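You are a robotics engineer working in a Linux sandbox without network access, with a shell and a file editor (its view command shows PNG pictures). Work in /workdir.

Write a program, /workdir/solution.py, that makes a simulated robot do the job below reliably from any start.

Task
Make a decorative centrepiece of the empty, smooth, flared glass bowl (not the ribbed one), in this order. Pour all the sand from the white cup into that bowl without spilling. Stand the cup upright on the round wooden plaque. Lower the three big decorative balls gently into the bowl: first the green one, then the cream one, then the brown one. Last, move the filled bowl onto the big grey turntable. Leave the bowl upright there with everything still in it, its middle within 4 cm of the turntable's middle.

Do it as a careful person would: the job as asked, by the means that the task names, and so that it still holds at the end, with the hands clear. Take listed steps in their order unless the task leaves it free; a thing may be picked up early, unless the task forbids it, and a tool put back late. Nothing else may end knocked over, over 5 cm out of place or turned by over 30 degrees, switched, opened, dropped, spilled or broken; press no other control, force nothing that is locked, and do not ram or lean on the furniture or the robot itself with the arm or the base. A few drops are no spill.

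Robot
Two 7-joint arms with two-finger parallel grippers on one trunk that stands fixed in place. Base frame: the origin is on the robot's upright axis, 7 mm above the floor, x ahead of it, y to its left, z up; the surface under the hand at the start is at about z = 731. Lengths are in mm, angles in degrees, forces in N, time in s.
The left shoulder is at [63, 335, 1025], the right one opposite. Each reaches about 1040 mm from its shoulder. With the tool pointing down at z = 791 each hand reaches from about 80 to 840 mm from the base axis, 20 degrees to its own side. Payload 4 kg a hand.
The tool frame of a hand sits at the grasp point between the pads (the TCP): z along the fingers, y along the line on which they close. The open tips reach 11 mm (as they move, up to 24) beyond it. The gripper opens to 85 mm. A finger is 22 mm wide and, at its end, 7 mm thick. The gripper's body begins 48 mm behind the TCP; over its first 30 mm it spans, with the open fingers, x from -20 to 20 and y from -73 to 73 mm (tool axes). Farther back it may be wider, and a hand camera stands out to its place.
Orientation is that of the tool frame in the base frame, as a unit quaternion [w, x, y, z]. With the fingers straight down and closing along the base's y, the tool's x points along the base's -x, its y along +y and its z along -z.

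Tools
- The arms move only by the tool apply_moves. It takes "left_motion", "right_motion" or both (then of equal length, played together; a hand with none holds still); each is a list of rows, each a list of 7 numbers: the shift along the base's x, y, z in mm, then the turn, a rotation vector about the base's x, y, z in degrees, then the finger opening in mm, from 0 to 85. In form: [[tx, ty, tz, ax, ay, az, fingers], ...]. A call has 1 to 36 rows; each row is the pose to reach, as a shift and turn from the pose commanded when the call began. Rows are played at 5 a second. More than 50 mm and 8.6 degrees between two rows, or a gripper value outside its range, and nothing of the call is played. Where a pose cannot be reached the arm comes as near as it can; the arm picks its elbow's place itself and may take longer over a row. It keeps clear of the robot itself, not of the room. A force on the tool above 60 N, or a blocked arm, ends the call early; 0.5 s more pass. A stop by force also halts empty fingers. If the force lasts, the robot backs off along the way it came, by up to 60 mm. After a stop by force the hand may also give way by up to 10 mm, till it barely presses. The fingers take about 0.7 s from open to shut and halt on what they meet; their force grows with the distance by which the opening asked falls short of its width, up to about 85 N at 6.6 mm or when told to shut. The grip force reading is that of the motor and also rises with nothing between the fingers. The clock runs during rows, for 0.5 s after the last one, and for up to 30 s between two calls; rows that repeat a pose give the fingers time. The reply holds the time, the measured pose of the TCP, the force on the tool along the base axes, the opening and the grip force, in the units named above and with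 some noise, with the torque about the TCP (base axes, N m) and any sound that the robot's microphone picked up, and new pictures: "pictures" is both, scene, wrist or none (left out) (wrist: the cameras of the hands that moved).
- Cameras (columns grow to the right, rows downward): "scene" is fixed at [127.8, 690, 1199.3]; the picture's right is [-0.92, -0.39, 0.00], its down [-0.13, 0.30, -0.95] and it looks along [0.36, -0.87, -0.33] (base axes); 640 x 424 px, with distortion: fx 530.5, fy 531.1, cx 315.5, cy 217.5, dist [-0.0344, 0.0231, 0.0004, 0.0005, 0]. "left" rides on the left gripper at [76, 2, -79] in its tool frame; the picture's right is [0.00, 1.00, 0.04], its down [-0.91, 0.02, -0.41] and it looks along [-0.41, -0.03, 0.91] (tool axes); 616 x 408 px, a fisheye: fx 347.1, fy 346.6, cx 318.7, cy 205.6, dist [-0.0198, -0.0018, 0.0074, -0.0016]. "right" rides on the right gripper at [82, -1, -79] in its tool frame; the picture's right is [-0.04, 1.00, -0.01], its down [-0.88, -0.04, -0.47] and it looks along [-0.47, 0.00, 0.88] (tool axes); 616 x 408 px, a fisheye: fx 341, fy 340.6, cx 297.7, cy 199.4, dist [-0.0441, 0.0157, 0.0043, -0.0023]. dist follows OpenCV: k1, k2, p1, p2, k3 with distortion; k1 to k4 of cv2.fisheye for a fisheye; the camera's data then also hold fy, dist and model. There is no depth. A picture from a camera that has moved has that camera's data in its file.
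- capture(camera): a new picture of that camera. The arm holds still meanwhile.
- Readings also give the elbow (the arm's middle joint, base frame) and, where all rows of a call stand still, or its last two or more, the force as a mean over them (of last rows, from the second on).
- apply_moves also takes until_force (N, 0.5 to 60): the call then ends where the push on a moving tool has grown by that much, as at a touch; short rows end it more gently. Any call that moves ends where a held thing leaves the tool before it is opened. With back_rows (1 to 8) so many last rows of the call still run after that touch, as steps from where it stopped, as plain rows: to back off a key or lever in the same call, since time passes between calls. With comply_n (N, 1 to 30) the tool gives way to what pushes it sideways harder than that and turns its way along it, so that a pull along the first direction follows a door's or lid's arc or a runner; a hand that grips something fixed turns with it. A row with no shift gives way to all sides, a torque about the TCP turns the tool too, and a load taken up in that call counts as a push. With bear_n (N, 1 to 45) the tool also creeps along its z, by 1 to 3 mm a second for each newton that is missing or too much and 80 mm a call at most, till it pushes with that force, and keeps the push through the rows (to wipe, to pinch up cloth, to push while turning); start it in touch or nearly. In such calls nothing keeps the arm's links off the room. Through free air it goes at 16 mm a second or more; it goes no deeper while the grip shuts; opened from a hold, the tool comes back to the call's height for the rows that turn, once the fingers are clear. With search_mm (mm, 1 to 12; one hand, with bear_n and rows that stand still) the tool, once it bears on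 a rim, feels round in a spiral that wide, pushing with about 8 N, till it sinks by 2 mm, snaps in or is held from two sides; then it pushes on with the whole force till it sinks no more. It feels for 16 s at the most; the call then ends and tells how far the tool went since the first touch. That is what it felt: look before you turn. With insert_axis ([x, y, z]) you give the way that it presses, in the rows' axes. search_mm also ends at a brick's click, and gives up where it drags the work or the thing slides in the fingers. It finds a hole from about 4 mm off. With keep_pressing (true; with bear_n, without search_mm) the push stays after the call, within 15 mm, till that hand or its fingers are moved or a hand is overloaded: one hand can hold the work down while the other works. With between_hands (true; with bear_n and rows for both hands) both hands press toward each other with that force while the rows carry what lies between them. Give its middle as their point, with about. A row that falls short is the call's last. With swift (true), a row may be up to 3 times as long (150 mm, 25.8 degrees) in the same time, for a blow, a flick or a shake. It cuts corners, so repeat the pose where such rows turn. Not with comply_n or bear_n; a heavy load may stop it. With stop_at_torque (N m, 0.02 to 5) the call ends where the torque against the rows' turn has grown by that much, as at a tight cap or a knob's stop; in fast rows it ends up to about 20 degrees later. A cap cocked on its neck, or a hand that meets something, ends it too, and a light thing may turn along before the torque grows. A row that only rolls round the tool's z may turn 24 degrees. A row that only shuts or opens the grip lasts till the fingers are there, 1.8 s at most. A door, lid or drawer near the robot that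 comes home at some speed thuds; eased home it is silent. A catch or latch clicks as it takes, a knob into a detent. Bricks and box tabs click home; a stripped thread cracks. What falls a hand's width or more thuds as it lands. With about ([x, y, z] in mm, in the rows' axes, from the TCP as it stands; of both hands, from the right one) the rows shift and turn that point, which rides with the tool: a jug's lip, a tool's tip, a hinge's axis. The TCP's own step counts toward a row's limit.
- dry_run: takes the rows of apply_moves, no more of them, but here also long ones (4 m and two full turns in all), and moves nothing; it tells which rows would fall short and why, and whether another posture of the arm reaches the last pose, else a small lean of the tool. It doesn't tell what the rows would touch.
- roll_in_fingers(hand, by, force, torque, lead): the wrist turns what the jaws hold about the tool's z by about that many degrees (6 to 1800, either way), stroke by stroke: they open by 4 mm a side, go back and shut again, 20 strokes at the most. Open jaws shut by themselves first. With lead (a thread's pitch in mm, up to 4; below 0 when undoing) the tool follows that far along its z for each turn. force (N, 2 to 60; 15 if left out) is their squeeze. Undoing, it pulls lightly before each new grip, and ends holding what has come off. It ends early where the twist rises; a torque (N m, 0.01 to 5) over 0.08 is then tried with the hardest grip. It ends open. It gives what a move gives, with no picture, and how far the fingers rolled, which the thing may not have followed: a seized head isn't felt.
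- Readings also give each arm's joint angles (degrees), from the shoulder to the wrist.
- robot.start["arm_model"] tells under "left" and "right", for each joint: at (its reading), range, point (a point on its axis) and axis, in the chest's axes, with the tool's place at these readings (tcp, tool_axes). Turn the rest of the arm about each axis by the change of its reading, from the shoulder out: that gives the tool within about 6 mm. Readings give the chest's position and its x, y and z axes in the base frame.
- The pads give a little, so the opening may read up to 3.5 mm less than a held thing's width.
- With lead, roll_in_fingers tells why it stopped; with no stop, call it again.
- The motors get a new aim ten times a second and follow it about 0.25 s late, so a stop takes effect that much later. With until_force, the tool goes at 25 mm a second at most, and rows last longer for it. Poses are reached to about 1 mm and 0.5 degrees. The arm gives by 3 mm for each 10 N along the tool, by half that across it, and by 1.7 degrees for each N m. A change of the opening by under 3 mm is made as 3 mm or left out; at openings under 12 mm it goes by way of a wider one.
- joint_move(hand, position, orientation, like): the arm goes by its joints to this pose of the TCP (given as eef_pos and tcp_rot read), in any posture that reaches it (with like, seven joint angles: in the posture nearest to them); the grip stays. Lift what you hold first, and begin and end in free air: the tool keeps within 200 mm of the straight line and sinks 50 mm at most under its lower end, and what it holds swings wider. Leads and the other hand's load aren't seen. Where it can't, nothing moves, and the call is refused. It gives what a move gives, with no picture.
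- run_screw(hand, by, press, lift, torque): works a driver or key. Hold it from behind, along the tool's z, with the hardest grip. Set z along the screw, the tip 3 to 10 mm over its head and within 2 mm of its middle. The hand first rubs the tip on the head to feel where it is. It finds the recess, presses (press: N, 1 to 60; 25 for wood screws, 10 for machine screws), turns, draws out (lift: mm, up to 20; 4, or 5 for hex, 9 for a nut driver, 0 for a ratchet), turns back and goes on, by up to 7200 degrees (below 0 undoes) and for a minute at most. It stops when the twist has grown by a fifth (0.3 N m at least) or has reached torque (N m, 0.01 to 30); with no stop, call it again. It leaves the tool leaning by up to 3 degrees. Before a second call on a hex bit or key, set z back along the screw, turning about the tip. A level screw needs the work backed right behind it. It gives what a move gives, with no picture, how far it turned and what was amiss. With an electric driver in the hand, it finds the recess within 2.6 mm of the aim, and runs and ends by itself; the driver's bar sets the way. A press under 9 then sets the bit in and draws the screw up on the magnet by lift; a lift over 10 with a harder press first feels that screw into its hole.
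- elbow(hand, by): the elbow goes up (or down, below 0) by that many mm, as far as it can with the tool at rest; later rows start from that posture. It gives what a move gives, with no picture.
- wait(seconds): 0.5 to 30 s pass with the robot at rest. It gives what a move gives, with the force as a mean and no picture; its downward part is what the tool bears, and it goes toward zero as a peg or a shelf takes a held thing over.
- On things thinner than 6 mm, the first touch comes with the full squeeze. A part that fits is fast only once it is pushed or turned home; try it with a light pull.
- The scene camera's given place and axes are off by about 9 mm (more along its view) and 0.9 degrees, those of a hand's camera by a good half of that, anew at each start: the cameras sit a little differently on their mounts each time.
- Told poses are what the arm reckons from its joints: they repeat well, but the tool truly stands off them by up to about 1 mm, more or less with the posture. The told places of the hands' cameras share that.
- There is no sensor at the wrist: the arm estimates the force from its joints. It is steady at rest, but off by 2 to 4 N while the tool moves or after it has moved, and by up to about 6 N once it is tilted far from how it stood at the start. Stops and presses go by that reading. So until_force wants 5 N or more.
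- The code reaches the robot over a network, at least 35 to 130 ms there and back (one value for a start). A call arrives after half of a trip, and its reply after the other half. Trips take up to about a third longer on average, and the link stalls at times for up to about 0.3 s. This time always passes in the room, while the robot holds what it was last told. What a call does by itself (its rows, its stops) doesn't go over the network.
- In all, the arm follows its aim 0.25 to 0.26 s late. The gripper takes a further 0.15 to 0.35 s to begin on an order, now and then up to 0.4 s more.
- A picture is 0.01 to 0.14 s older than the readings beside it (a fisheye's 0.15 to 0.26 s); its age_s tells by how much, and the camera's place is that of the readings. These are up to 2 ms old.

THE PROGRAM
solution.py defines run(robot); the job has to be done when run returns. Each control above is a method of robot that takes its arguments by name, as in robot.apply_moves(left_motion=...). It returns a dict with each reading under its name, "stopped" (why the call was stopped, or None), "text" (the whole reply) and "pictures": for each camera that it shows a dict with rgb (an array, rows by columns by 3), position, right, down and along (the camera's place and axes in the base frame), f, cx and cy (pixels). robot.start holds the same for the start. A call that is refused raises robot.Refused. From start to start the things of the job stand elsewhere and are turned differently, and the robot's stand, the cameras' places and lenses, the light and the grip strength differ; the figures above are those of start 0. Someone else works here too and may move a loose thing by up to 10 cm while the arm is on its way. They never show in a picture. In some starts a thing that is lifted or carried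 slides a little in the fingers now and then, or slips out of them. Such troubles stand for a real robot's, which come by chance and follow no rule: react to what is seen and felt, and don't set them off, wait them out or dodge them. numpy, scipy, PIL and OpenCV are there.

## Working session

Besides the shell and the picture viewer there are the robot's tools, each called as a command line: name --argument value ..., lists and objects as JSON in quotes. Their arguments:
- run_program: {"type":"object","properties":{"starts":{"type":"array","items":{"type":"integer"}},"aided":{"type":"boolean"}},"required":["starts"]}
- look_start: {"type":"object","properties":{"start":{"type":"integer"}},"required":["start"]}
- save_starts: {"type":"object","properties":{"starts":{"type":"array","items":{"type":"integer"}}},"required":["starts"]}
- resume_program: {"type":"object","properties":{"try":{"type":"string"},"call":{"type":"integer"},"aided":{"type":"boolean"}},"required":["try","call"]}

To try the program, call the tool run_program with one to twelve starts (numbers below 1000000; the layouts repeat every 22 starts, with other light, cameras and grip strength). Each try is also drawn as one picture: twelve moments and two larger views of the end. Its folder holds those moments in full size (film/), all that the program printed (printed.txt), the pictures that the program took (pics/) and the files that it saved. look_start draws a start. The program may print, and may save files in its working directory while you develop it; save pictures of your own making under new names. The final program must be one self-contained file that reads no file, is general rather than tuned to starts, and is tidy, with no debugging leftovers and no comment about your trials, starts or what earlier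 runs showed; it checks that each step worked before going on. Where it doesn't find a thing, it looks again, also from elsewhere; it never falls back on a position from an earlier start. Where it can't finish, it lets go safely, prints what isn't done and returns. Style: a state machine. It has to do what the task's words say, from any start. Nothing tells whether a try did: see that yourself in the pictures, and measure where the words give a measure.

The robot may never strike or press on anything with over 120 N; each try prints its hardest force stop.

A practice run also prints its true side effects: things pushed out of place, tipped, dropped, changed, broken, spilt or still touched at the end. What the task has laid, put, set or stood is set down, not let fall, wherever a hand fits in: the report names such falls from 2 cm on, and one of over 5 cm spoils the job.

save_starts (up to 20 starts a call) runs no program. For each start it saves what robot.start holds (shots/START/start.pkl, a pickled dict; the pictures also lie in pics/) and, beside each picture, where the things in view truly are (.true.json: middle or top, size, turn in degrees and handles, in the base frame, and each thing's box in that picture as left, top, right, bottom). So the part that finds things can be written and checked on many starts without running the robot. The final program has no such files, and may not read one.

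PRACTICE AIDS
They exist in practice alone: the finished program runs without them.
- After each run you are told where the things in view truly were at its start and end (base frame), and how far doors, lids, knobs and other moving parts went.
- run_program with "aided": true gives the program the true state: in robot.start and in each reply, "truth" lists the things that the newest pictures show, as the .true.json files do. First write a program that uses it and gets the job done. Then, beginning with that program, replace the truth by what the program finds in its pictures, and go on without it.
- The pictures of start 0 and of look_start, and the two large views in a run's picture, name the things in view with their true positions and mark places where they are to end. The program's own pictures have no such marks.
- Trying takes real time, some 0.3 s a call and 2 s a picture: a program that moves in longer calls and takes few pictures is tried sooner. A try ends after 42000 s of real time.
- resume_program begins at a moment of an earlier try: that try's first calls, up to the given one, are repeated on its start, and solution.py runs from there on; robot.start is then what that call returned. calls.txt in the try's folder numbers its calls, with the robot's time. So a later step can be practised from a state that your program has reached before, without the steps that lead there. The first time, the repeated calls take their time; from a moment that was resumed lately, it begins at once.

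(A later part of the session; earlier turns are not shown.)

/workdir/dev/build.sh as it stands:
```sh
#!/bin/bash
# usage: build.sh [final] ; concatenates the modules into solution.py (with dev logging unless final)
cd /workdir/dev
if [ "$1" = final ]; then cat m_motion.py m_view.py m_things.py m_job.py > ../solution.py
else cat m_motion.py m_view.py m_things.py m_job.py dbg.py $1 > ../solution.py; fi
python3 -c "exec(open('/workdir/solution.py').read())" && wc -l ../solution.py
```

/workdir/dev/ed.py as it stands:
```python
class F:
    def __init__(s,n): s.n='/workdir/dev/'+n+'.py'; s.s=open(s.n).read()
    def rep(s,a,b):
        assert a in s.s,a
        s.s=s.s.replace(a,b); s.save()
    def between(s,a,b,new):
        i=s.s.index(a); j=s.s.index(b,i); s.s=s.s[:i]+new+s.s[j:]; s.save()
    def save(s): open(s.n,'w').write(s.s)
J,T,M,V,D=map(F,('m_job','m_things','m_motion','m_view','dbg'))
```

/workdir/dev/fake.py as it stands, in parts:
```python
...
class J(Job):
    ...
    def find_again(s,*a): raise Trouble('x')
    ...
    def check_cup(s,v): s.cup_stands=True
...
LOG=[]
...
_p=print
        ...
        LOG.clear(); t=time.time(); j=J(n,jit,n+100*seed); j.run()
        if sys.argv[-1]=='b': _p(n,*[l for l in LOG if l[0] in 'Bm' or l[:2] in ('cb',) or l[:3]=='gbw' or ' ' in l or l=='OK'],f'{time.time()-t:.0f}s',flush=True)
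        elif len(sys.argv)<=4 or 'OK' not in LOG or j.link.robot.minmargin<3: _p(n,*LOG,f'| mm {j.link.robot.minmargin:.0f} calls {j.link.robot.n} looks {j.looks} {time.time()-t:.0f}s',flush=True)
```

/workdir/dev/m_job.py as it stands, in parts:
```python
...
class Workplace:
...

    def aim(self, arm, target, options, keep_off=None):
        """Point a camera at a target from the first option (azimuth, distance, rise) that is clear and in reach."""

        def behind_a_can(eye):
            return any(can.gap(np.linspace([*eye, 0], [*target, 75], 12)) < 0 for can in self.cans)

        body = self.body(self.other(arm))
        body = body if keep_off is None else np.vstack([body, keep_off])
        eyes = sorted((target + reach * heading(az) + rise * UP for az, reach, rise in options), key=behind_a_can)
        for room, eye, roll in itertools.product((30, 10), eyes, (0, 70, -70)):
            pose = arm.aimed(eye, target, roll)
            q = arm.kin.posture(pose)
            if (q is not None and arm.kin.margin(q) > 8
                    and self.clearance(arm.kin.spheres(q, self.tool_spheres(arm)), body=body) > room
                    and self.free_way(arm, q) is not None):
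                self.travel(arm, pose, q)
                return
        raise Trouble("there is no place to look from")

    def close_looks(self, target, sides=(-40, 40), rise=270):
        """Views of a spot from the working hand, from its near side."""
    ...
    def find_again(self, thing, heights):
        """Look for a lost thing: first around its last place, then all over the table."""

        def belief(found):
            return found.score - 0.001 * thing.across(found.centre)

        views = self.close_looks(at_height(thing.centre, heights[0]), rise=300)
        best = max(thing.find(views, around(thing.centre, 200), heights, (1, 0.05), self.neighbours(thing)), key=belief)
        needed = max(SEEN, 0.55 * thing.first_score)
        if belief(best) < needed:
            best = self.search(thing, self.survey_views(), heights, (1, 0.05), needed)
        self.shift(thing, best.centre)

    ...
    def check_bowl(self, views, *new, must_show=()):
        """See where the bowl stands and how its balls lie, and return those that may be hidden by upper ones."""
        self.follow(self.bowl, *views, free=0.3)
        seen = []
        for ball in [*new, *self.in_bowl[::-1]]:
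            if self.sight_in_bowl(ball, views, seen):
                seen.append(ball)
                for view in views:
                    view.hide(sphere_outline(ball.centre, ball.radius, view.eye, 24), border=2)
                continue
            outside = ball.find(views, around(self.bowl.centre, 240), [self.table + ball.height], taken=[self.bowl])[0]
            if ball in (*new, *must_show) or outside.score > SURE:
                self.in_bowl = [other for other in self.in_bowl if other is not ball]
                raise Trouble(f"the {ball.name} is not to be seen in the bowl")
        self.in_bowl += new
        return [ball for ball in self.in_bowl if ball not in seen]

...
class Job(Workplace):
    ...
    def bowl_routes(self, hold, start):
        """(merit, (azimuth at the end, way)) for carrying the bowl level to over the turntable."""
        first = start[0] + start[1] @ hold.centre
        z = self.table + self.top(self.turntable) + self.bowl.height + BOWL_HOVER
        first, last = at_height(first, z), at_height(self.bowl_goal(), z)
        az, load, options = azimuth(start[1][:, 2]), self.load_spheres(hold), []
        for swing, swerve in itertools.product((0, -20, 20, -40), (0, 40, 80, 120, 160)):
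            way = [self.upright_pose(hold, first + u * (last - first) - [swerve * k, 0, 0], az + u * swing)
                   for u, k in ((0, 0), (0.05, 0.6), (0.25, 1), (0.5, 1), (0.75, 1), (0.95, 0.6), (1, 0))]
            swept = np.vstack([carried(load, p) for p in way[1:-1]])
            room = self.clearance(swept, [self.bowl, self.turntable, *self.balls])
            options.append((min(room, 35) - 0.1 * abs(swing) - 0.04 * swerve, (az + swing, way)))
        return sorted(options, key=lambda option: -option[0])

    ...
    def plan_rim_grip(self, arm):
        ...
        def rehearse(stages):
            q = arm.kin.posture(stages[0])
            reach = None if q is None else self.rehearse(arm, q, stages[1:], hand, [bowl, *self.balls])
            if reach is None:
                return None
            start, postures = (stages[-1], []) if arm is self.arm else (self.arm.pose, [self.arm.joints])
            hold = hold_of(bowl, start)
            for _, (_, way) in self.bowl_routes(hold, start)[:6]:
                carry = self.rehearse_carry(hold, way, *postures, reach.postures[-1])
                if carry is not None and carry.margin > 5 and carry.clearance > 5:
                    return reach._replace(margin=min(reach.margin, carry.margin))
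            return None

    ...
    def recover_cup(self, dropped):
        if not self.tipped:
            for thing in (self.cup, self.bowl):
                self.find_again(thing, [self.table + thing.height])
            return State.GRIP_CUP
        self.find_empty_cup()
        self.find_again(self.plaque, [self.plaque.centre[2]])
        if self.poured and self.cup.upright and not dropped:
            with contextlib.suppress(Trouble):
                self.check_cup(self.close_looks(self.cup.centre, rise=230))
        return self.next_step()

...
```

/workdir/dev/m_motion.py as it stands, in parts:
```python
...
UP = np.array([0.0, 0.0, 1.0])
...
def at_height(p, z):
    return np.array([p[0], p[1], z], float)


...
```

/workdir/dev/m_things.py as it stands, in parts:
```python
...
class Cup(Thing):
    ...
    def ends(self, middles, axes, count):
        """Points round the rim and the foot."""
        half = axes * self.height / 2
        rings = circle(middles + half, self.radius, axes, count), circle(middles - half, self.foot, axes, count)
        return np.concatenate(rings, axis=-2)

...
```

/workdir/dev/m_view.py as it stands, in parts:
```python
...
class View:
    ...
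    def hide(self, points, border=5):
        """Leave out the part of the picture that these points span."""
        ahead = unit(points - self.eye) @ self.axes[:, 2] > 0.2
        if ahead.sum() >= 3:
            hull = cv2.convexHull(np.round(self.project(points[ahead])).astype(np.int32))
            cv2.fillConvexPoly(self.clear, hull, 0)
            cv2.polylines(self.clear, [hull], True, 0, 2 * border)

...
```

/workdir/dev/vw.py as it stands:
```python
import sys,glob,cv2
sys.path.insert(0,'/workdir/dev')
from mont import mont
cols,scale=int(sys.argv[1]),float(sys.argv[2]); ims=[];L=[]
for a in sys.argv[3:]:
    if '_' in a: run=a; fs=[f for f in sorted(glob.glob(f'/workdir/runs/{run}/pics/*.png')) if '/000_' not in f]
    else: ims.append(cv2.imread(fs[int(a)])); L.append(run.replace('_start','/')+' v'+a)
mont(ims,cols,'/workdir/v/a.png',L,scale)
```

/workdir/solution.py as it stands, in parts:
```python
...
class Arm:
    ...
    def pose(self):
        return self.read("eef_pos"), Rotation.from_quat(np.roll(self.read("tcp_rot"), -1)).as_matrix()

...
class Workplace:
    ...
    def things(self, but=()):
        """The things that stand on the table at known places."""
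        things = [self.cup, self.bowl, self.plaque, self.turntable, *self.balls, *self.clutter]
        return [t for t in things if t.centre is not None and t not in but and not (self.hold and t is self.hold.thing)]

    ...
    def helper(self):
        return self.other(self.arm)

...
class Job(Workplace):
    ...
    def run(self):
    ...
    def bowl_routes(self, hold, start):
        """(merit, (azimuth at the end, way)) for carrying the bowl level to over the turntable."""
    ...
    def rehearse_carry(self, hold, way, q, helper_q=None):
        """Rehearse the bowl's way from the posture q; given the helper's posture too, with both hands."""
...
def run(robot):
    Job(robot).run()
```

```bash
cd /workdir; wc -l solution.py; grep -h "find wooden" runs/047_start60/log.txt | head -6 | sed 's/  */ /g' | cut -c1-160; grep -h "find wooden" runs/047_start64/log.txt | head -3 | sed 's/  */ /g' | cut -c1-160; cd dev; cat > t19.py <<'E'
from fake import *
from fake import _p
class K(J):
    def plan_carry(s,hold):
        try: r=super().plan_carry(hold); _p('ok',[(p+R@hold.centre)[:2].round().tolist() for p,R in r[0][1]],round(r[0][0])); return r
        except Trouble:
            _p('at',(s.arm.pose[0]+s.arm.pose[1]@hold.centre).round(),[(t.name[:5],t.centre[:2].round().tolist()) for t in s.things(s.balls)])
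            for m,(az,way) in s.bowl_routes(hold,s.arm.pose)[:8]:
                t=s.rehearse_carry(hold,way,s.arm.joints,s.helper.joints); l=s.rehearse_carry(hold,way,s.arm.joints)
                _p(round(m),round(az),t and (round(t.margin),round(t.clearance)),l and (round(l.margin),round(l.clearance)))
            raise
K(2,100,202).run()
E
python3 t19.py; python3 vw.py 2 0.6 047_start60 22 23
```

```text
2044 solution.py
[29 68s] find wooden plaque v [0, 1, 2, 3, 4, 5, 6, 7, 8] 0.74@0 0.32@297 [ 508.8 -321.1 749.1] r 57.8 err [ 0.8 -1.1 0.1]
[66 161s] find wooden plaque v [18] 0.77@0 0.54@11 0.49@6 0.34@11 [ 508.5 -322.2 749.1] r 57.8 err [ 0.5 -2.2 0.1]
[82 192s] find wooden plaque v [19, 20, 21] 0.32@0 0.16@15 0.14@16 0.10@19 [ 508.1 -321.5 749.1] r 57.9 err [ 0.1 -1.5 0.1]
[88 211s] find wooden plaque v [22, 23] 0.30@0 0.22@12 0.17@14 0.14@13 [ 507.9 -321.4 749.7] r 57.9 err [-0.1 -1.4 0.7]
[117 270s] find wooden plaque v [24, 25, 26, 27, 28, 29, 30, 31, 32] 0.43@0 0.31@297 0.27@275 0.23@303 [ 508.9 -321. 749.2] r 57.9 err [ 0.9 -1. 0.2]
[123 280s] find wooden plaque v [33, 34] 0.30@0 0.16@15 0.15@17 0.15@13 [ 507.7 -321.4 750.2] r 57.8 err [-0.3 -1.4 1.2]
[29 68s] find wooden plaque v [0, 1, 2, 3, 4, 5, 6, 7, 8] 0.65@0 0.36@18 [ 366.9 -402.3 738.4] r 59.5 err [0.9 1.7 2.4]
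[66 164s] find wooden plaque v [18] 0.74@0 0.52@10 0.47@11 0.46@15 [ 368.4 -409.1 738.4] r 59.5 err [ 2.4 -5.1 2.4]
[82 196s] find wooden plaque v [19, 20, 21] 0.37@0 0.29@11 0.24@12 0.19@18 [ 367.3 -406.2 738.4] r 59.5 err [ 1.3 -2.2 2.4]
ok [[618.0, -65.0], [575.0, -78.0], [562.0, -133.0], [587.0, -201.0], [611.0, -269.0], [663.0, -323.0], [716.0, -337.0]] 90
at [ 587. -201.  897.] [('white', [495.0, -464.0]), ('woode', [495.0, -464.0]), ('turnt', [716.0, -337.0]), ('spray', [758.0, -181.0]), ('ribbe', [669.0, 136.0])]
33 80 (31, -1) (31, 37)
32 80 (31, -1) (31, 37)
31 60 (34, -40) (47, 37)
31 100 None None
30 80 (31, -1) (31, 37)
30 60 (34, -40) (40, 37)
30 100 None None
29 40 None (40, 37)
```

View /workdir/v/a.png

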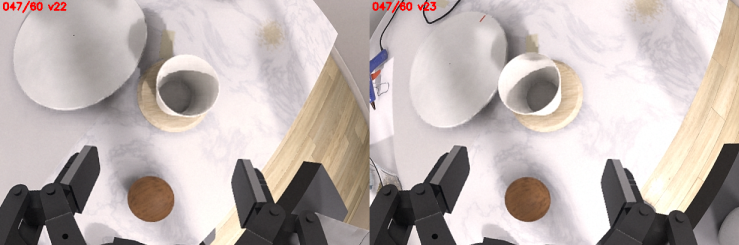

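```bash
cd /workdir/dev; python3 - <<'E'
from ed import *
J.rep('''    def aim(self, arm, target, options, keep_off=None):''','''    def hide_cup(self, views):
        """Leave out the cup, which may stand or lie on the plaque."""
        cup = self.cup
        for view in views:
            view.hide(cup.ends(cup.centre - cup.height / 2 * cup.axis, cup.axis, 16), border=2)

    def aim(self, arm, target, options, keep_off=None):''')
J.rep('''        for view in views:
            view.hide(self.cup.ends(self.cup.centre - self.cup.height / 2 * UP, UP, 16), border=2)
''','''        self.hide_cup(views)
''')
J.rep('''        views = self.close_looks(at_height(thing.centre, heights[0]), rise=300)
''','''        views = self.close_looks(at_height(thing.centre, heights[0]), rise=300)
        if thing is self.plaque:
            self.hide_cup(views)
''')
J.rep('''        self.find_again(self.plaque, [self.plaque.centre[2]])
        if self.poured and self.cup.upright and not dropped:
            with contextlib.suppress(Trouble):
                self.check_cup(self.close_looks(self.cup.centre, rise=230))
''','''        with contextlib.suppress(Trouble):  # a plaque that the cup hides will show once the cup is lifted
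            self.find_again(self.plaque, [self.plaque.centre[2]])
            if self.poured and self.cup.upright and not dropped:
                self.check_cup(self.close_looks(self.cup.centre, rise=230))
''')
J.rep('''        for swing, swerve in itertools.product((0, -20, 20, -40), (0, 40, 80, 120, 160)):
''','''        swings = np.arange(-40, 21, 10) + round(az, -1) - az
        for swing, swerve in itertools.product(swings, (0, 40, 80, 120, 160)):
''')
J.rep('self.bowl_routes(hold, start)[:6]','self.bowl_routes(hold, start)[:12]')
K=F('fake')
K.rep('''        if sys.argv[-1]=='b':''','''        if sys.argv[-1]=='q' and 'OK' in LOG and sum(l[:2] in ('Bl','Br') for l in LOG)!=2: _p(n,'not two',*[l for l in LOG if l[:2] in ('Bl','Br','mo')],f'{time.time()-t:.0f}s')
        if sys.argv[-1]=='b':''')
E
(python3 fake.py 100 'range(22)' 2 q; python3 fake.py 100 'range(22)' 3 q; python3 fake.py 0 'range(22)' 4 q) > /tmp/a.txt 2>&1 &
(for s in 5 6 7 8 9 10; do python3 fake.py 100 '[2,20,19,11]' $s q; python3 fake.py 0 '[2,20]' $s q; done) > /tmp/b.txt 2>&1; wait; cut -c1-330 /tmp/a.txt /tmp/b.txt; ./build.sh final; cp m_*.py ../bak/
```

```text
2 moved flared bowl [-57.   5.] gc:12/47 p:12/24 sco:16/27 ggb:21/13 lgb:29/52 gcb:49/23 lcb:51/56 gbb:47/32 lbb:47/41 Wflar537 gbw:34/49 Br70og11@[-100, 54, -51] gbw:15/23 Bl-60og10 cb:15/26 B[4,26,-40,97,25] [45,53,-56,35,-69] OK | mm 0 calls 113 looks 72 4s
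1 moved flared bowl [ -6. -55.] gc:14/64 p:14/23 sco:31/26 ggb:45/55 lgb:22/59 gcb:45/55 lcb:37/70 gbb:29/55 lbb:19/64 gbw:25/57 Br80og11@[5, -164, 76] gbw:25/37 Bl-50og9 cb:25/47 cb:25/61 B[0,33,-39,88,13] [16,52,-38,35,-55] OK | mm 0 calls 114 looks 72 4s
20 not two Br60og10@[-123, 59, 164] 6s
20 not two Br60og11@[-111, 59, 164] 5s
2 moved flared bowl [-49. -13.] gc:12/47 p:12/24 sco:20/27 ggb:43/20 lgb:44/39 gcb:46/26 lcb:51/67 gbb:47/32 lbb:47/32 Wflar446 gbw:36/50 Br70og11@[-95, 52, -53] gbw:15/29 Bl-60og11 cb:15/26 B[3,26,-39,97,25] [44,53,-56,35,-69] OK | mm 0 calls 112 looks 72 4s
20 not two moved brown ball [-73.  18.] Br60og10@[-118, 59, 164] 5s
20 not two Br-20ig9@[35, -136, 59] 12s
20 not two Br60og10@[-112, 59, 164] 6s
20 not two moved brown ball [-11.  53.] Br60og10@[-122, 59, 164] 6s
20 not two Br60og11@[-110, 59, 164] 6s
2052 ../solution.py
```

```bash
cd /workdir && ls && ls dev && cat dev/build.sh && wc -l solution.py && awk 'length>120' solution.py | head
```

```text
bak
dev
pics
runs
shots
solution.py
start0
v
build.sh
cam0.py
dbg.py
drop.py
drop2.py
drop3.py
drop4.py
e1.py
e2.py
e3.py
e4.py
e5.py
ed.py
expo.py
fake.py
fake2.py
hook.py
kin0.py
lg.sh
lie.py
m_job.py
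m_motion.py
m_things.py
m_view.py
miss.py
mkhook.py
mont.py
off.py
probe.py
rp.py
st1.py
st2.py
t1.py
t10.py
t11.py
t12.py
t13.py
t14.py
t15.py
t16.py
t17.py
t18.py
t19.py
t2.py
t3.py
t4.py
t5.py
t6.py
t7.py
t8.py
t9.py
truth.py
vw.py
#!/bin/bash
# usage: build.sh [final] ; concatenates the modules into solution.py (with dev logging unless final)
cd /workdir/dev
if [ "$1" = final ]; then cat m_motion.py m_view.py m_things.py m_job.py > ../solution.py
else cat m_motion.py m_view.py m_things.py m_job.py dbg.py $1 > ../solution.py; fi
python3 -c "exec(open('/workdir/solution.py').read())" && wc -l ../solution.py
2052 solution.py
```

```bash
cd /workdir && sed -n 1,520p solution.py
```

```text
"""Make a centrepiece: pour the sand into the flared bowl, stand the cup on the plaque, lower the
green, cream and brown balls into the bowl, and move the bowl onto the turntable.

The hand cameras calibrate themselves in a survey, and every thing is found by fitting its round
outline. One arm works while the other one's camera watches what the held thing hides; the filled
bowl is carried in both hands. Each motion is rehearsed on a model of the arm first. The job runs
as a state machine (see Job).
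"""
import contextlib
import copy
import itertools
from collections import Counter, namedtuple
from enum import Enum, auto

import cv2
import numpy as np
from scipy.optimize import least_squares
from scipy.spatial.distance import cdist
from scipy.spatial.transform import Rotation

HANDS = ("left", "right")
UP = np.array([0.0, 0.0, 1.0])
OPEN = 85.0


class Trouble(Exception):
    """A step did not work as planned."""


class FellShort(Trouble):
    """An arm was not stopped, but did not get all the way."""


# ---------------------------------------------------------------- geometry

def norm(v):
    return np.linalg.norm(v, axis=-1)


def unit(v):
    return v / np.maximum(norm(v), 1e-9)[..., None]


def turn(axis, degrees):
    """Rotation matrix for a turn about a unit axis."""
    return cv2.Rodrigues(np.radians(degrees) * np.asarray(axis, float))[0]


def rotvec(rot):
    """Rotation vector of a rotation matrix, in degrees."""
    return Rotation.from_matrix(rot).as_rotvec(degrees=True)


def heading(degrees):
    """Level unit vector(s) at an azimuth."""
    a = np.radians(degrees)
    return np.stack([np.cos(a), np.sin(a), np.zeros_like(a)], -1)


def azimuth(v):
    return np.degrees(np.arctan2(v[..., 1], v[..., 0]))


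def wrap(degrees):
    return (degrees + 180.0) % 360.0 - 180.0


def at_height(p, z):
    return np.array([p[0], p[1], z], float)


def tool_axes(az, lean, roll=0.0):
    """Fingers leaning from straight down toward azimuth az; at roll 0 the camera is on that side."""
    return turn(UP, az) @ turn([0, 1, 0], -lean) @ np.diag([1.0, -1.0, -1.0]) @ turn(UP, roll)


def resample(poses, step, angle):
    """Rows along a chain of poses that start and end softly, at most step mm and angle degrees apart."""
    turns = [rotvec(b[1] @ a[1].T) for a, b in zip(poses, poses[1:])]
    spans = [max(norm(b[0] - a[0]) / step, norm(w) / angle, 1e-6) for a, b, w in zip(poses, poses[1:], turns)]
    marks = np.r_[0.0, np.cumsum(spans)]
    count = 1
    while True:
        pace = np.minimum(1.0, np.minimum(np.arange(1, count + 1), np.arange(count, 0, -1)) / 3.0)
        if pace.sum() >= marks[-1]:
            break
        count += 1
    rows = []
    for s in np.cumsum(pace) * marks[-1] / pace.sum():
        i = min(np.searchsorted(marks, s) - 1, len(spans) - 1)
        u = (s - marks[i]) / spans[i]
        rows.append((poses[i][0] + u * (poses[i + 1][0] - poses[i][0]), turn(turns[i], u) @ poses[i][1]))
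    return rows


# ---------------------------------------------------------------- arms

def tip_reach(opening):
    """How far the finger tips stand beyond the TCP."""
    return 24.0 - 13.0 * (opening / OPEN) ** 2.5


def hand_spheres(opening):
    """The hand as spheres (x, y, z, radius) in the tool frame."""
    half, tip = opening / 2, tip_reach(opening)
    side = [(x, half + 3.5, tip - 4, 4.5) for x in (-7, 0, 7)] + [(x, half + 6, tip - 16, 7) for x in (-5, 5)]
    side += [(0, half + 11, tip - 33, 13), (0, half + 16, tip - 55, 18), (0, 25 + 0.6 * half, -70, 22),
             (55, 25, -155, 27)]
    middle = [(0, 0, -88, 40), (0, 0, -130, 46), (85, 0, -92, 30), (55, 0, -112, 20), (-48, 0, -122, 27)]
    return np.vstack([side, np.array(side) * [1, -1, 1, 1], middle])


def carried(spheres, pose):
    """Spheres of the tool frame in the base frame."""
    return np.c_[pose[0] + spheres[:, :3] @ pose[1].T, spheres[:, 3]]


def shifted(pose, up=0.0, back=0.0):
    """The pose raised, and drawn back along the fingers."""
    return pose[0] + up * UP - back * pose[1][:, 2], pose[1]


def alongside(pose, start, way):
    """Where a pose goes if it is fixed to a hand that takes this way from that start."""
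    return [(p + rot @ start[1].T @ (pose[0] - start[0]), rot @ start[1].T @ pose[1]) for p, rot in way]


def gap_between(spheres, others):
    return (cdist(spheres[:, :3], others[:, :3]) - spheres[:, 3:] - others[:, 3]).min()


class Kinematics:
    """Joint model of one arm; angles in degrees."""

    def __init__(self, start, hand):
        model = start["arm_model"][hand]
        origin, axes = np.array(start["chest position"]), np.array(start["chest axes"])
        self.zero = np.array(model["at"])
        self.low, self.high = np.array(model["range"]).T
        self.points = np.array(model["point"]) @ axes + origin
        self.axes = unit(np.array(model["axis"]) @ axes)
        self.tcp = np.array(model["tcp"]) @ axes + origin
        self.tool = (np.array(model["tool_axes"]) @ axes).T
        self.shoulder = at_height(self.points[0], self.points[1][2])

    def forward(self, q):
        """TCP, tool axes, and the points and axes of the joints."""
        rot, shift, points, axes = np.eye(3), np.zeros(3), [], []
        for point, axis, angle in zip(self.points, self.axes, q - self.zero):
            points.append(rot @ point + shift)
            axes.append(rot @ axis)
            rot = rot @ turn(axis, angle)
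            shift = points[-1] - rot @ point
        return rot @ self.tcp + shift, rot @ self.tool, np.array(points), np.array(axes)

    def track(self, q, pose, free=np.ones(7), rounds=6):
        """Least joint change from q that reaches the pose, and by how many mm it still misses."""
        for _ in range(rounds):
            tcp, rot, points, axes = self.forward(q)
            error = np.r_[pose[0] - tcp, 300 * np.radians(rotvec(pose[1] @ rot.T))]
            if norm(error) < 0.3:
                break
            jac = np.vstack([np.cross(axes, tcp - points).T, 300 * axes.T]) * free
            change = np.degrees(jac.T @ np.linalg.solve(jac @ jac.T + 30 * np.eye(6), error))
            q = np.clip(q + change / max(1.0, np.abs(change).max() / 25), self.low, self.high)
        return q, norm(error)

    def outward(self, p):
        """Azimuth of the arm's own upright plane when the TCP is at p."""
        return azimuth(np.asarray(p)[:2] - self.shoulder[:2])

    def stretch(self, p):
        return norm(p[:2] - self.shoulder[:2])

    def spheres(self, q, tool):
        """The arm's links and the given spheres of its tool frame, in the base frame."""
        tcp, rot, points, _ = self.forward(q)
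        chain = points[1], points[3], points[5], points[6]
        links = np.vstack([np.linspace(a, b, 7)[:-1] for a, b in zip(chain, chain[1:])])
        radii = np.repeat([62, 52, 60, 48], [8, 4, 1, 5])
        return np.vstack([np.c_[links, radii], carried(tool, (tcp, rot))])

    def margin(self, q):
        return np.minimum(q - self.low, self.high - q).min()

    def wrist(self, pose):
        return pose[0] - norm(self.tcp - self.points[5]) * pose[1][:, 2]

    def spans(self, pose):
        """Whether the arm is long enough for a pose."""
        length = norm(self.points[3] - self.points[1]) + norm(self.points[5] - self.points[3])
        return norm(self.wrist(pose) - self.shoulder) < length - 6

    def posture(self, pose, bends=(60, -60)):
        """Elbow-up joint angles for a pose with the most room to the joints' ends, or None."""
        best = None
        for bend in bends if self.spans(pose) else ():
            q = np.array([self.outward(self.wrist(pose)) * self.axes[0][2], 35, 0, 95, 0, bend, 0.0])
            x = self.forward(q)[1].T @ pose[1][:, 0]
            q[6] = np.clip(azimuth(x) * (self.axes[6] @ self.tool[:, 2]), -150, 150)
            q, miss = self.track(q, pose, free=np.array([1, 1, 0, 1, 1, 1, 1.0]), rounds=25)
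            q, miss = self.track(q, pose) if miss < 40 else (q, miss)
            room = min(self.margin(q), 40) - 0.1 * abs(q[4])
            if miss < 1 and self.margin(q) > 4 and (best is None or room > best[0]):
                best = room, q
        return None if best is None else best[1]


class Arm:
    """One arm, moved by absolute poses (position, tool axes)."""

    def __init__(self, link, hand):
        self.link, self.hand = link, hand
        self.kin = Kinematics(link.robot.start, hand)
        self.fingers = OPEN
        self.team = [self]  # the arms that move as one with this one, while they hold the same thing

    def read(self, name):
        return np.array(self.link.readings[f"{self.hand}_{name}"], float)

    @property
    def pose(self):
        return self.read("eef_pos"), Rotation.from_quat(np.roll(self.read("tcp_rot"), -1)).as_matrix()

    @property
    def joints(self):
        return self.read("joint angles")

    @property
    def opening(self):
        return float(np.clip(self.read("opening"), 0, OPEN))

    def planar(self, p, lean, roll=0.0):
        """The pose at p with the fingers leaning outward in the arm's own plane."""
        return np.array(p, float), tool_axes(self.kin.outward(p), lean, roll)

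    def aimed(self, eye, target, roll):
        """A pose with the camera at eye, looking past the fingers at the target."""
        rot = self.planar(eye, 15, roll)[1]
        swing = Rotation.align_vectors([unit(target - eye)], [rot @ unit(np.array([-0.33, 0, 0.94]))])[0]
        rot = swing.as_matrix() @ rot
        return eye - rot @ [79, 0, -79], rot

    def rows(self, poses):
        p, rot = self.pose
        return [[*map(float, q - p), *map(float, rotvec(r @ rot.T)), self.fingers] for q, r in poses]

    def move(self, *poses, step=45.0, angle=7.5, touch=None):
        """Go through the poses in straight lines. With touch (N), stop at that push and return True."""
        options = {"until_force": touch} if touch else {}
        rest = list(poses)
        while rest:
            path = resample([self.pose, *rest], step, angle)
            count = 22 if len(path) > 36 or (len(path) > 24 and angle > 4.5) else len(path)
            rest = path[count:]
            if rest:
                path = resample([self.pose, *path[:count]], step, angle)
            motions = {f"{arm.hand}_motion": arm.rows(alongside(arm.pose, self.pose, path)) for arm in self.team}
            stopped = self.link.call("apply_moves", **motions, **options)["stopped"]
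            if stopped and touch and "as was asked" in stopped:
                return True
            self.check_arrival(path[-1], stopped)
        return False

    def is_at(self, pose, mm, degrees):
        return norm(self.pose[0] - pose[0]) < mm and norm(rotvec(self.pose[1] @ pose[1].T)) < degrees

    def check_arrival(self, pose, stopped):
        if stopped:
            raise Trouble(stopped)
        if not self.is_at(pose, 10, 5):
            raise FellShort(f"the {self.hand} hand fell short of its pose")

    def set_fingers(self, opening):
        self.fingers = float(np.clip(opening, 0, OPEN))
        self.link.call("apply_moves", **{f"{self.hand}_motion": [[0] * 6 + [self.fingers]] * 4})

    def tighten(self, force, least):
        """Close until the grip has that force or the motor gives all it has, but not under the least opening."""
        while self.read("gripper_force") < force and self.opening - self.fingers < 7 and self.fingers - 3 >= least:
            self.set_fingers(self.fingers - 3)

    def squeezes(self):
        """Whether something keeps the fingers from the opening that they were told."""
        return self.opening > self.fingers + 1.5

    def jump(self, pose, q, splits=3):
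        """Go by the joints through free air to a pose, in the posture q; a refused way is taken in halves."""
        quat = np.roll(Rotation.from_matrix(pose[1]).as_quat(), 1)
        try:
            reply = self.link.call("joint_move", hand=self.hand, position=pose[0].tolist(),
                                   orientation=quat.tolist(), like=q.tolist())
        except Trouble:
            if not splits:
                raise
            half = (self.joints + q) / 2
            self.jump(self.kin.forward(half)[:2], half, splits - 1)
            self.jump(pose, q, splits - 1)
        else:
            self.check_arrival(pose, reply["stopped"])


class Link:
    """The robot's calls, with the newest readings kept."""

    def __init__(self, robot):
        self.robot = robot
        self.readings = dict(robot.start)

    def call(self, name, **arguments):
        try:
            reply = getattr(self.robot, name)(**arguments)
        except self.robot.Refused as refusal:
            raise Trouble(f"{name} was refused: {refusal}") from refusal
        self.readings.update(reply)
        return reply


# ---------------------------------------------------------------- pictures

Tone = namedtuple("Tone", "light red yellow")  # logarithmic, against the white of the table


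def sample(image, uv):
    """Values of an image at pixel positions of any shape; 0 outside."""
    flat = uv.reshape(-1, 2).astype(np.float32)
    grid = np.pad(flat, ((0, -len(flat) % 256), (0, 0))).reshape(-1, 256, 2)
    values = cv2.remap(image, grid, None, cv2.INTER_LINEAR)
    return values.reshape(-1, *image.shape[2:])[:len(flat)].reshape(uv.shape[:-1] + image.shape[2:])


def blur(image, sigma):
    return cv2.GaussianBlur(image, (0, 0), sigma)


def ramp(x, low, high):
    """0 up to low, rising to 1 at high; with low above high it falls."""
    return np.clip((x - low) / (high - low), 0, 1)


def circle(centres, radius, normals, count):
    """Points round circles with the given centres and unit normals."""
    a = unit(np.cross(normals, [0.6, 0.8, 0.013]))
    b = np.cross(normals, a)
    angles = np.linspace(0, 2 * np.pi, count, endpoint=False)[:, None]
    return centres[..., None, :] + radius * (a[..., None, :] * np.cos(angles) + b[..., None, :] * np.sin(angles))


def sphere_outline(centres, radius, eye, count):
    """Points round the outlines of spheres as seen from the eye."""
    sight = centres - eye
    sine = np.minimum(radius / norm(sight), 0.98)[..., None]
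    cosine = np.sqrt(1 - sine ** 2)[..., None]
    return circle(centres - radius * sine * unit(sight), radius * cosine, unit(sight), count)


class View:
    """A picture of a hand camera. The mount holds that camera's error: shift (mm) and turn (degrees)."""

    def __init__(self, picture, hand, mount, tool_pose, opening):
        self.hand, self.mount = hand, mount
        self.rgb = np.ascontiguousarray(picture["rgb"], np.uint8)
        self.told_eye = np.array(picture["position"], float)
        self.told_axes = Rotation.from_matrix(np.array([picture[k] for k in ("right", "down", "along")]).T).as_matrix()
        self.focal = np.array([picture["f"], picture.get("fy", picture["f"])], np.float32)
        self.middle = np.array([picture["cx"], picture["cy"]], np.float32)
        self.dist = np.array(picture["dist"], np.float32)

        soft = blur(self.rgb.astype(np.float32), 1.0)
        self.clear = np.ones(soft.shape[:2], np.float32)
        self.hide_fingers(tool_pose, opening)
        seen = soft[self.clear > 0]
        level = seen.mean(1)
        white = np.median(seen[level >= np.median(level)], axis=0)
        self.soft = soft / white
        logs = np.log((blur(soft, 1.0) + 4) / (white + 4))
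        self.tones = np.dstack([logs.mean(2), logs[..., 0] - logs[..., 1], logs[..., 1] - logs[..., 2]])
        gy, gx = np.gradient(self.soft, axis=(0, 1))
        self.tensor = np.dstack([(gx * gx - gy * gy).mean(2), (2 * gx * gy).mean(2), (gx * gx + gy * gy).mean(2)])
        self.grain = max(float(np.sqrt(np.percentile(self.tensor[..., 2][soft.min(2) < 245], 30))), 0.0015)
        self.cache = {}

    def hide(self, points, border=5):
        """Leave out the part of the picture that these points span."""
        ahead = unit(points - self.eye) @ self.axes[:, 2] > 0.2
        if ahead.sum() >= 3:
            hull = cv2.convexHull(np.round(self.project(points[ahead])).astype(np.int32))
            cv2.fillConvexPoly(self.clear, hull, 0)
            cv2.polylines(self.clear, [hull], True, 0, 2 * border)

    def hide_fingers(self, tool_pose, opening):
        half, tip = opening / 2, tip_reach(opening)
        pad = [(x, half + y, tip + z) for x in (-11, 11) for y, z in ((0, 0), (8, 0), (16, -22), (22, -42), (0, -42))]
        links = [(x, y, z) for x in (-20, 20) for y, z in
                 ((half, tip - 40), (half + 32, tip - 42), (75, -62), (20, -62), (half, -62))]
        for part in (pad, links):
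            for side in (-1, 1):
                self.hide(tool_pose[0] + (np.array(part) * [1, side, 1]) @ tool_pose[1].T, border=9)

    def unmasked(self):
        """This view with no part left out."""
        view = copy.copy(self)
        view.clear = np.ones_like(self.clear)
        return view

    @property
    def eye(self):
        return self.told_eye + self.told_axes @ self.mount[:3]

    @property
    def axes(self):
        return self.told_axes @ turn(self.mount[3:], 1.0)

    def project(self, points):
        local = ((points - self.eye) @ self.axes).astype(np.float32)
        across = np.hypot(local[..., 0], local[..., 1]) + 1e-6
        angle = np.arctan2(across, local[..., 2])
        square, k = np.minimum(angle * angle, 1.5), self.dist
        bent = angle * (1 + square * (k[0] + square * (k[1] + square * (k[2] + square * k[3]))))
        return local[..., :2] * (bent / across)[..., None] * self.focal + self.middle

    def sight_lines(self, uv):
        """Unit rays in the camera's own axes."""
        flat = (uv - self.middle) / self.focal
        bent, k = norm(flat) + 1e-9, self.dist
        angle = bent
        for _ in range(8):
            square = np.minimum(angle * angle, 1.5)
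            angle = bent / (1 + square * (k[0] + square * (k[1] + square * (k[2] + square * k[3]))))
        return np.c_[flat * (np.sin(angle) / bent)[:, None], np.cos(angle)].astype(float)

    def on_edge(self, uv, along, sigma):
        """Up to 1 where an edge runs along that direction within about sigma pixels; below 0 where one crosses it."""
        sigma = 1.5 ** round(np.log(max(sigma, 0.7)) / np.log(1.5))
        if sigma not in self.cache:
            tensor = blur(self.tensor, sigma)
            self.cache = {sigma: tensor[..., :2] / (tensor[..., 2:] + 2 * self.grain ** 2)}
        field, along = sample(self.cache[sigma], uv), unit(along)
        return field[..., 0] * (along[..., 1] ** 2 - along[..., 0] ** 2) - field[..., 1] * 2 * along.prod(-1)

    def tone(self, uv):
        return Tone(*np.moveaxis(sample(self.tones, uv), -1, 0))


def match_features(views):
    """Rays to the same spot from two views each: (view indices, rays in the cameras' own axes)."""
    sift = cv2.SIFT_create(900, contrastThreshold=0.012, enable_precise_upscale=True)
    features = []
    for view in views:
        mask = cv2.erode(view.clear.astype(np.uint8), np.ones((15, 15), np.uint8))
        points, codes = sift.detectAndCompute(cv2.cvtColor(view.rgb, cv2.COLOR_RGB2GRAY), mask)
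        features.append((view.sight_lines(cv2.KeyPoint_convert(points)), np.sqrt(codes)) if len(points) > 8 else None)
    pairs, rays = [], []
    for i, first in enumerate(features):
        for j, second in enumerate(features[:i]):
            if first is None or second is None or norm(views[i].eye - views[j].eye) < 40:
                continue
            for best, rival in cv2.BFMatcher().knnMatch(first[1], second[1], k=2):
                if best.distance < 0.85 * rival.distance:
                    pairs.append((i, j))
                    rays.append((first[0][best.queryIdx], second[0][best.trainIdx]))
    return np.array(pairs, int).reshape(-1, 2), np.array(rays).reshape(-1, 2, 3)


def calibrate(views, mounts):
    """Find how the cameras truly sit, so that rays to the same spots meet. Returns those spots."""
    pairs, rays = match_features(views)

    def meet():
        eyes, axes = np.array([v.eye for v in views])[pairs], np.array([v.axes for v in views])[pairs]
        a, b = np.einsum("nkij,nkj->kni", axes, rays)
        base, cross = eyes[:, 1] - eyes[:, 0], np.cross(a, b)
        depths = [np.sum(np.cross(base, r) * cross, 1) / (norm(cross) ** 2 + 1e-9) for r in (b, a)]
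        pixels = 345 * np.sum(base * cross, 1) / np.hypot(norm(np.cross(base, a)), norm(np.cross(base, b)))
        return pixels, np.minimum(*depths), eyes[:, 0] + depths[0][:, None] * a

    def residuals(x):
        mounts["left"][:], mounts["right"][:] = x[:6], x[6:]
        pixels = meet()[0] / 0.5
        return np.r_[np.sign(pixels) * np.sqrt(np.log1p(pixels ** 2)), x / np.tile([6, 6, 11, 0.45, 0.45, 0.45], 2)]

    x = np.zeros(12)
    for limit in (14.0, 4.0, 1.5):
        pixels, depth, _ = meet()
        good = (np.abs(pixels) < limit) & (depth > 120) & (depth < 2500)
        pairs, rays = pairs[good], rays[good]
        x = least_squares(residuals, x, x_scale=np.tile([8, 8, 8, 1, 1, 1], 2), max_nfev=40).x
        residuals(x)
    return meet()[2]


# ---------------------------------------------------------------- things

# Each colour test takes the tones inside and outside an outline and gives 0 to 1.

def green(t, _):
    return ramp(t.yellow, 0.1, 0.22) * ramp(t.red, 0.04, -0.03)


def brown(t, _):
    return ramp(t.red, 0.14, 0.24) * ramp(t.yellow, 0.05, 0.15)


def cream(t, outside):
    lighter = t.light - outside.light
    pale = ramp(t.yellow, 0.28, 0.2) * ramp(np.abs(t.red - 0.02), 0.14, 0.08) * ramp(lighter, -0.6, -0.3)
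    warmer = ramp(t.yellow - outside.yellow, -0.005, 0.035) * ramp(lighter + 3 * t.yellow, -0.3, -0.1)
    return pale * np.maximum(warmer, 0.5 * ramp(outside.yellow - t.yellow, 0.08, 0.15))


def wood(t, _):
    return ramp(t.yellow + t.red, 0.07, 0.16) * ramp(t.red, 0.27, 0.2) * ramp(t.red, -0.04, 0.0)


def sand(t, _):
    return ramp(t.yellow, 0.07, 0.16) * ramp(t.light, -0.25, -0.5) * ramp(np.abs(t.red - 0.11), 0.17, 0.12)


def grey(t, _):
    return ramp(np.hypot(t.red, t.yellow), 0.18, 0.1) * ramp(t.light, -1.0, -0.7)
```

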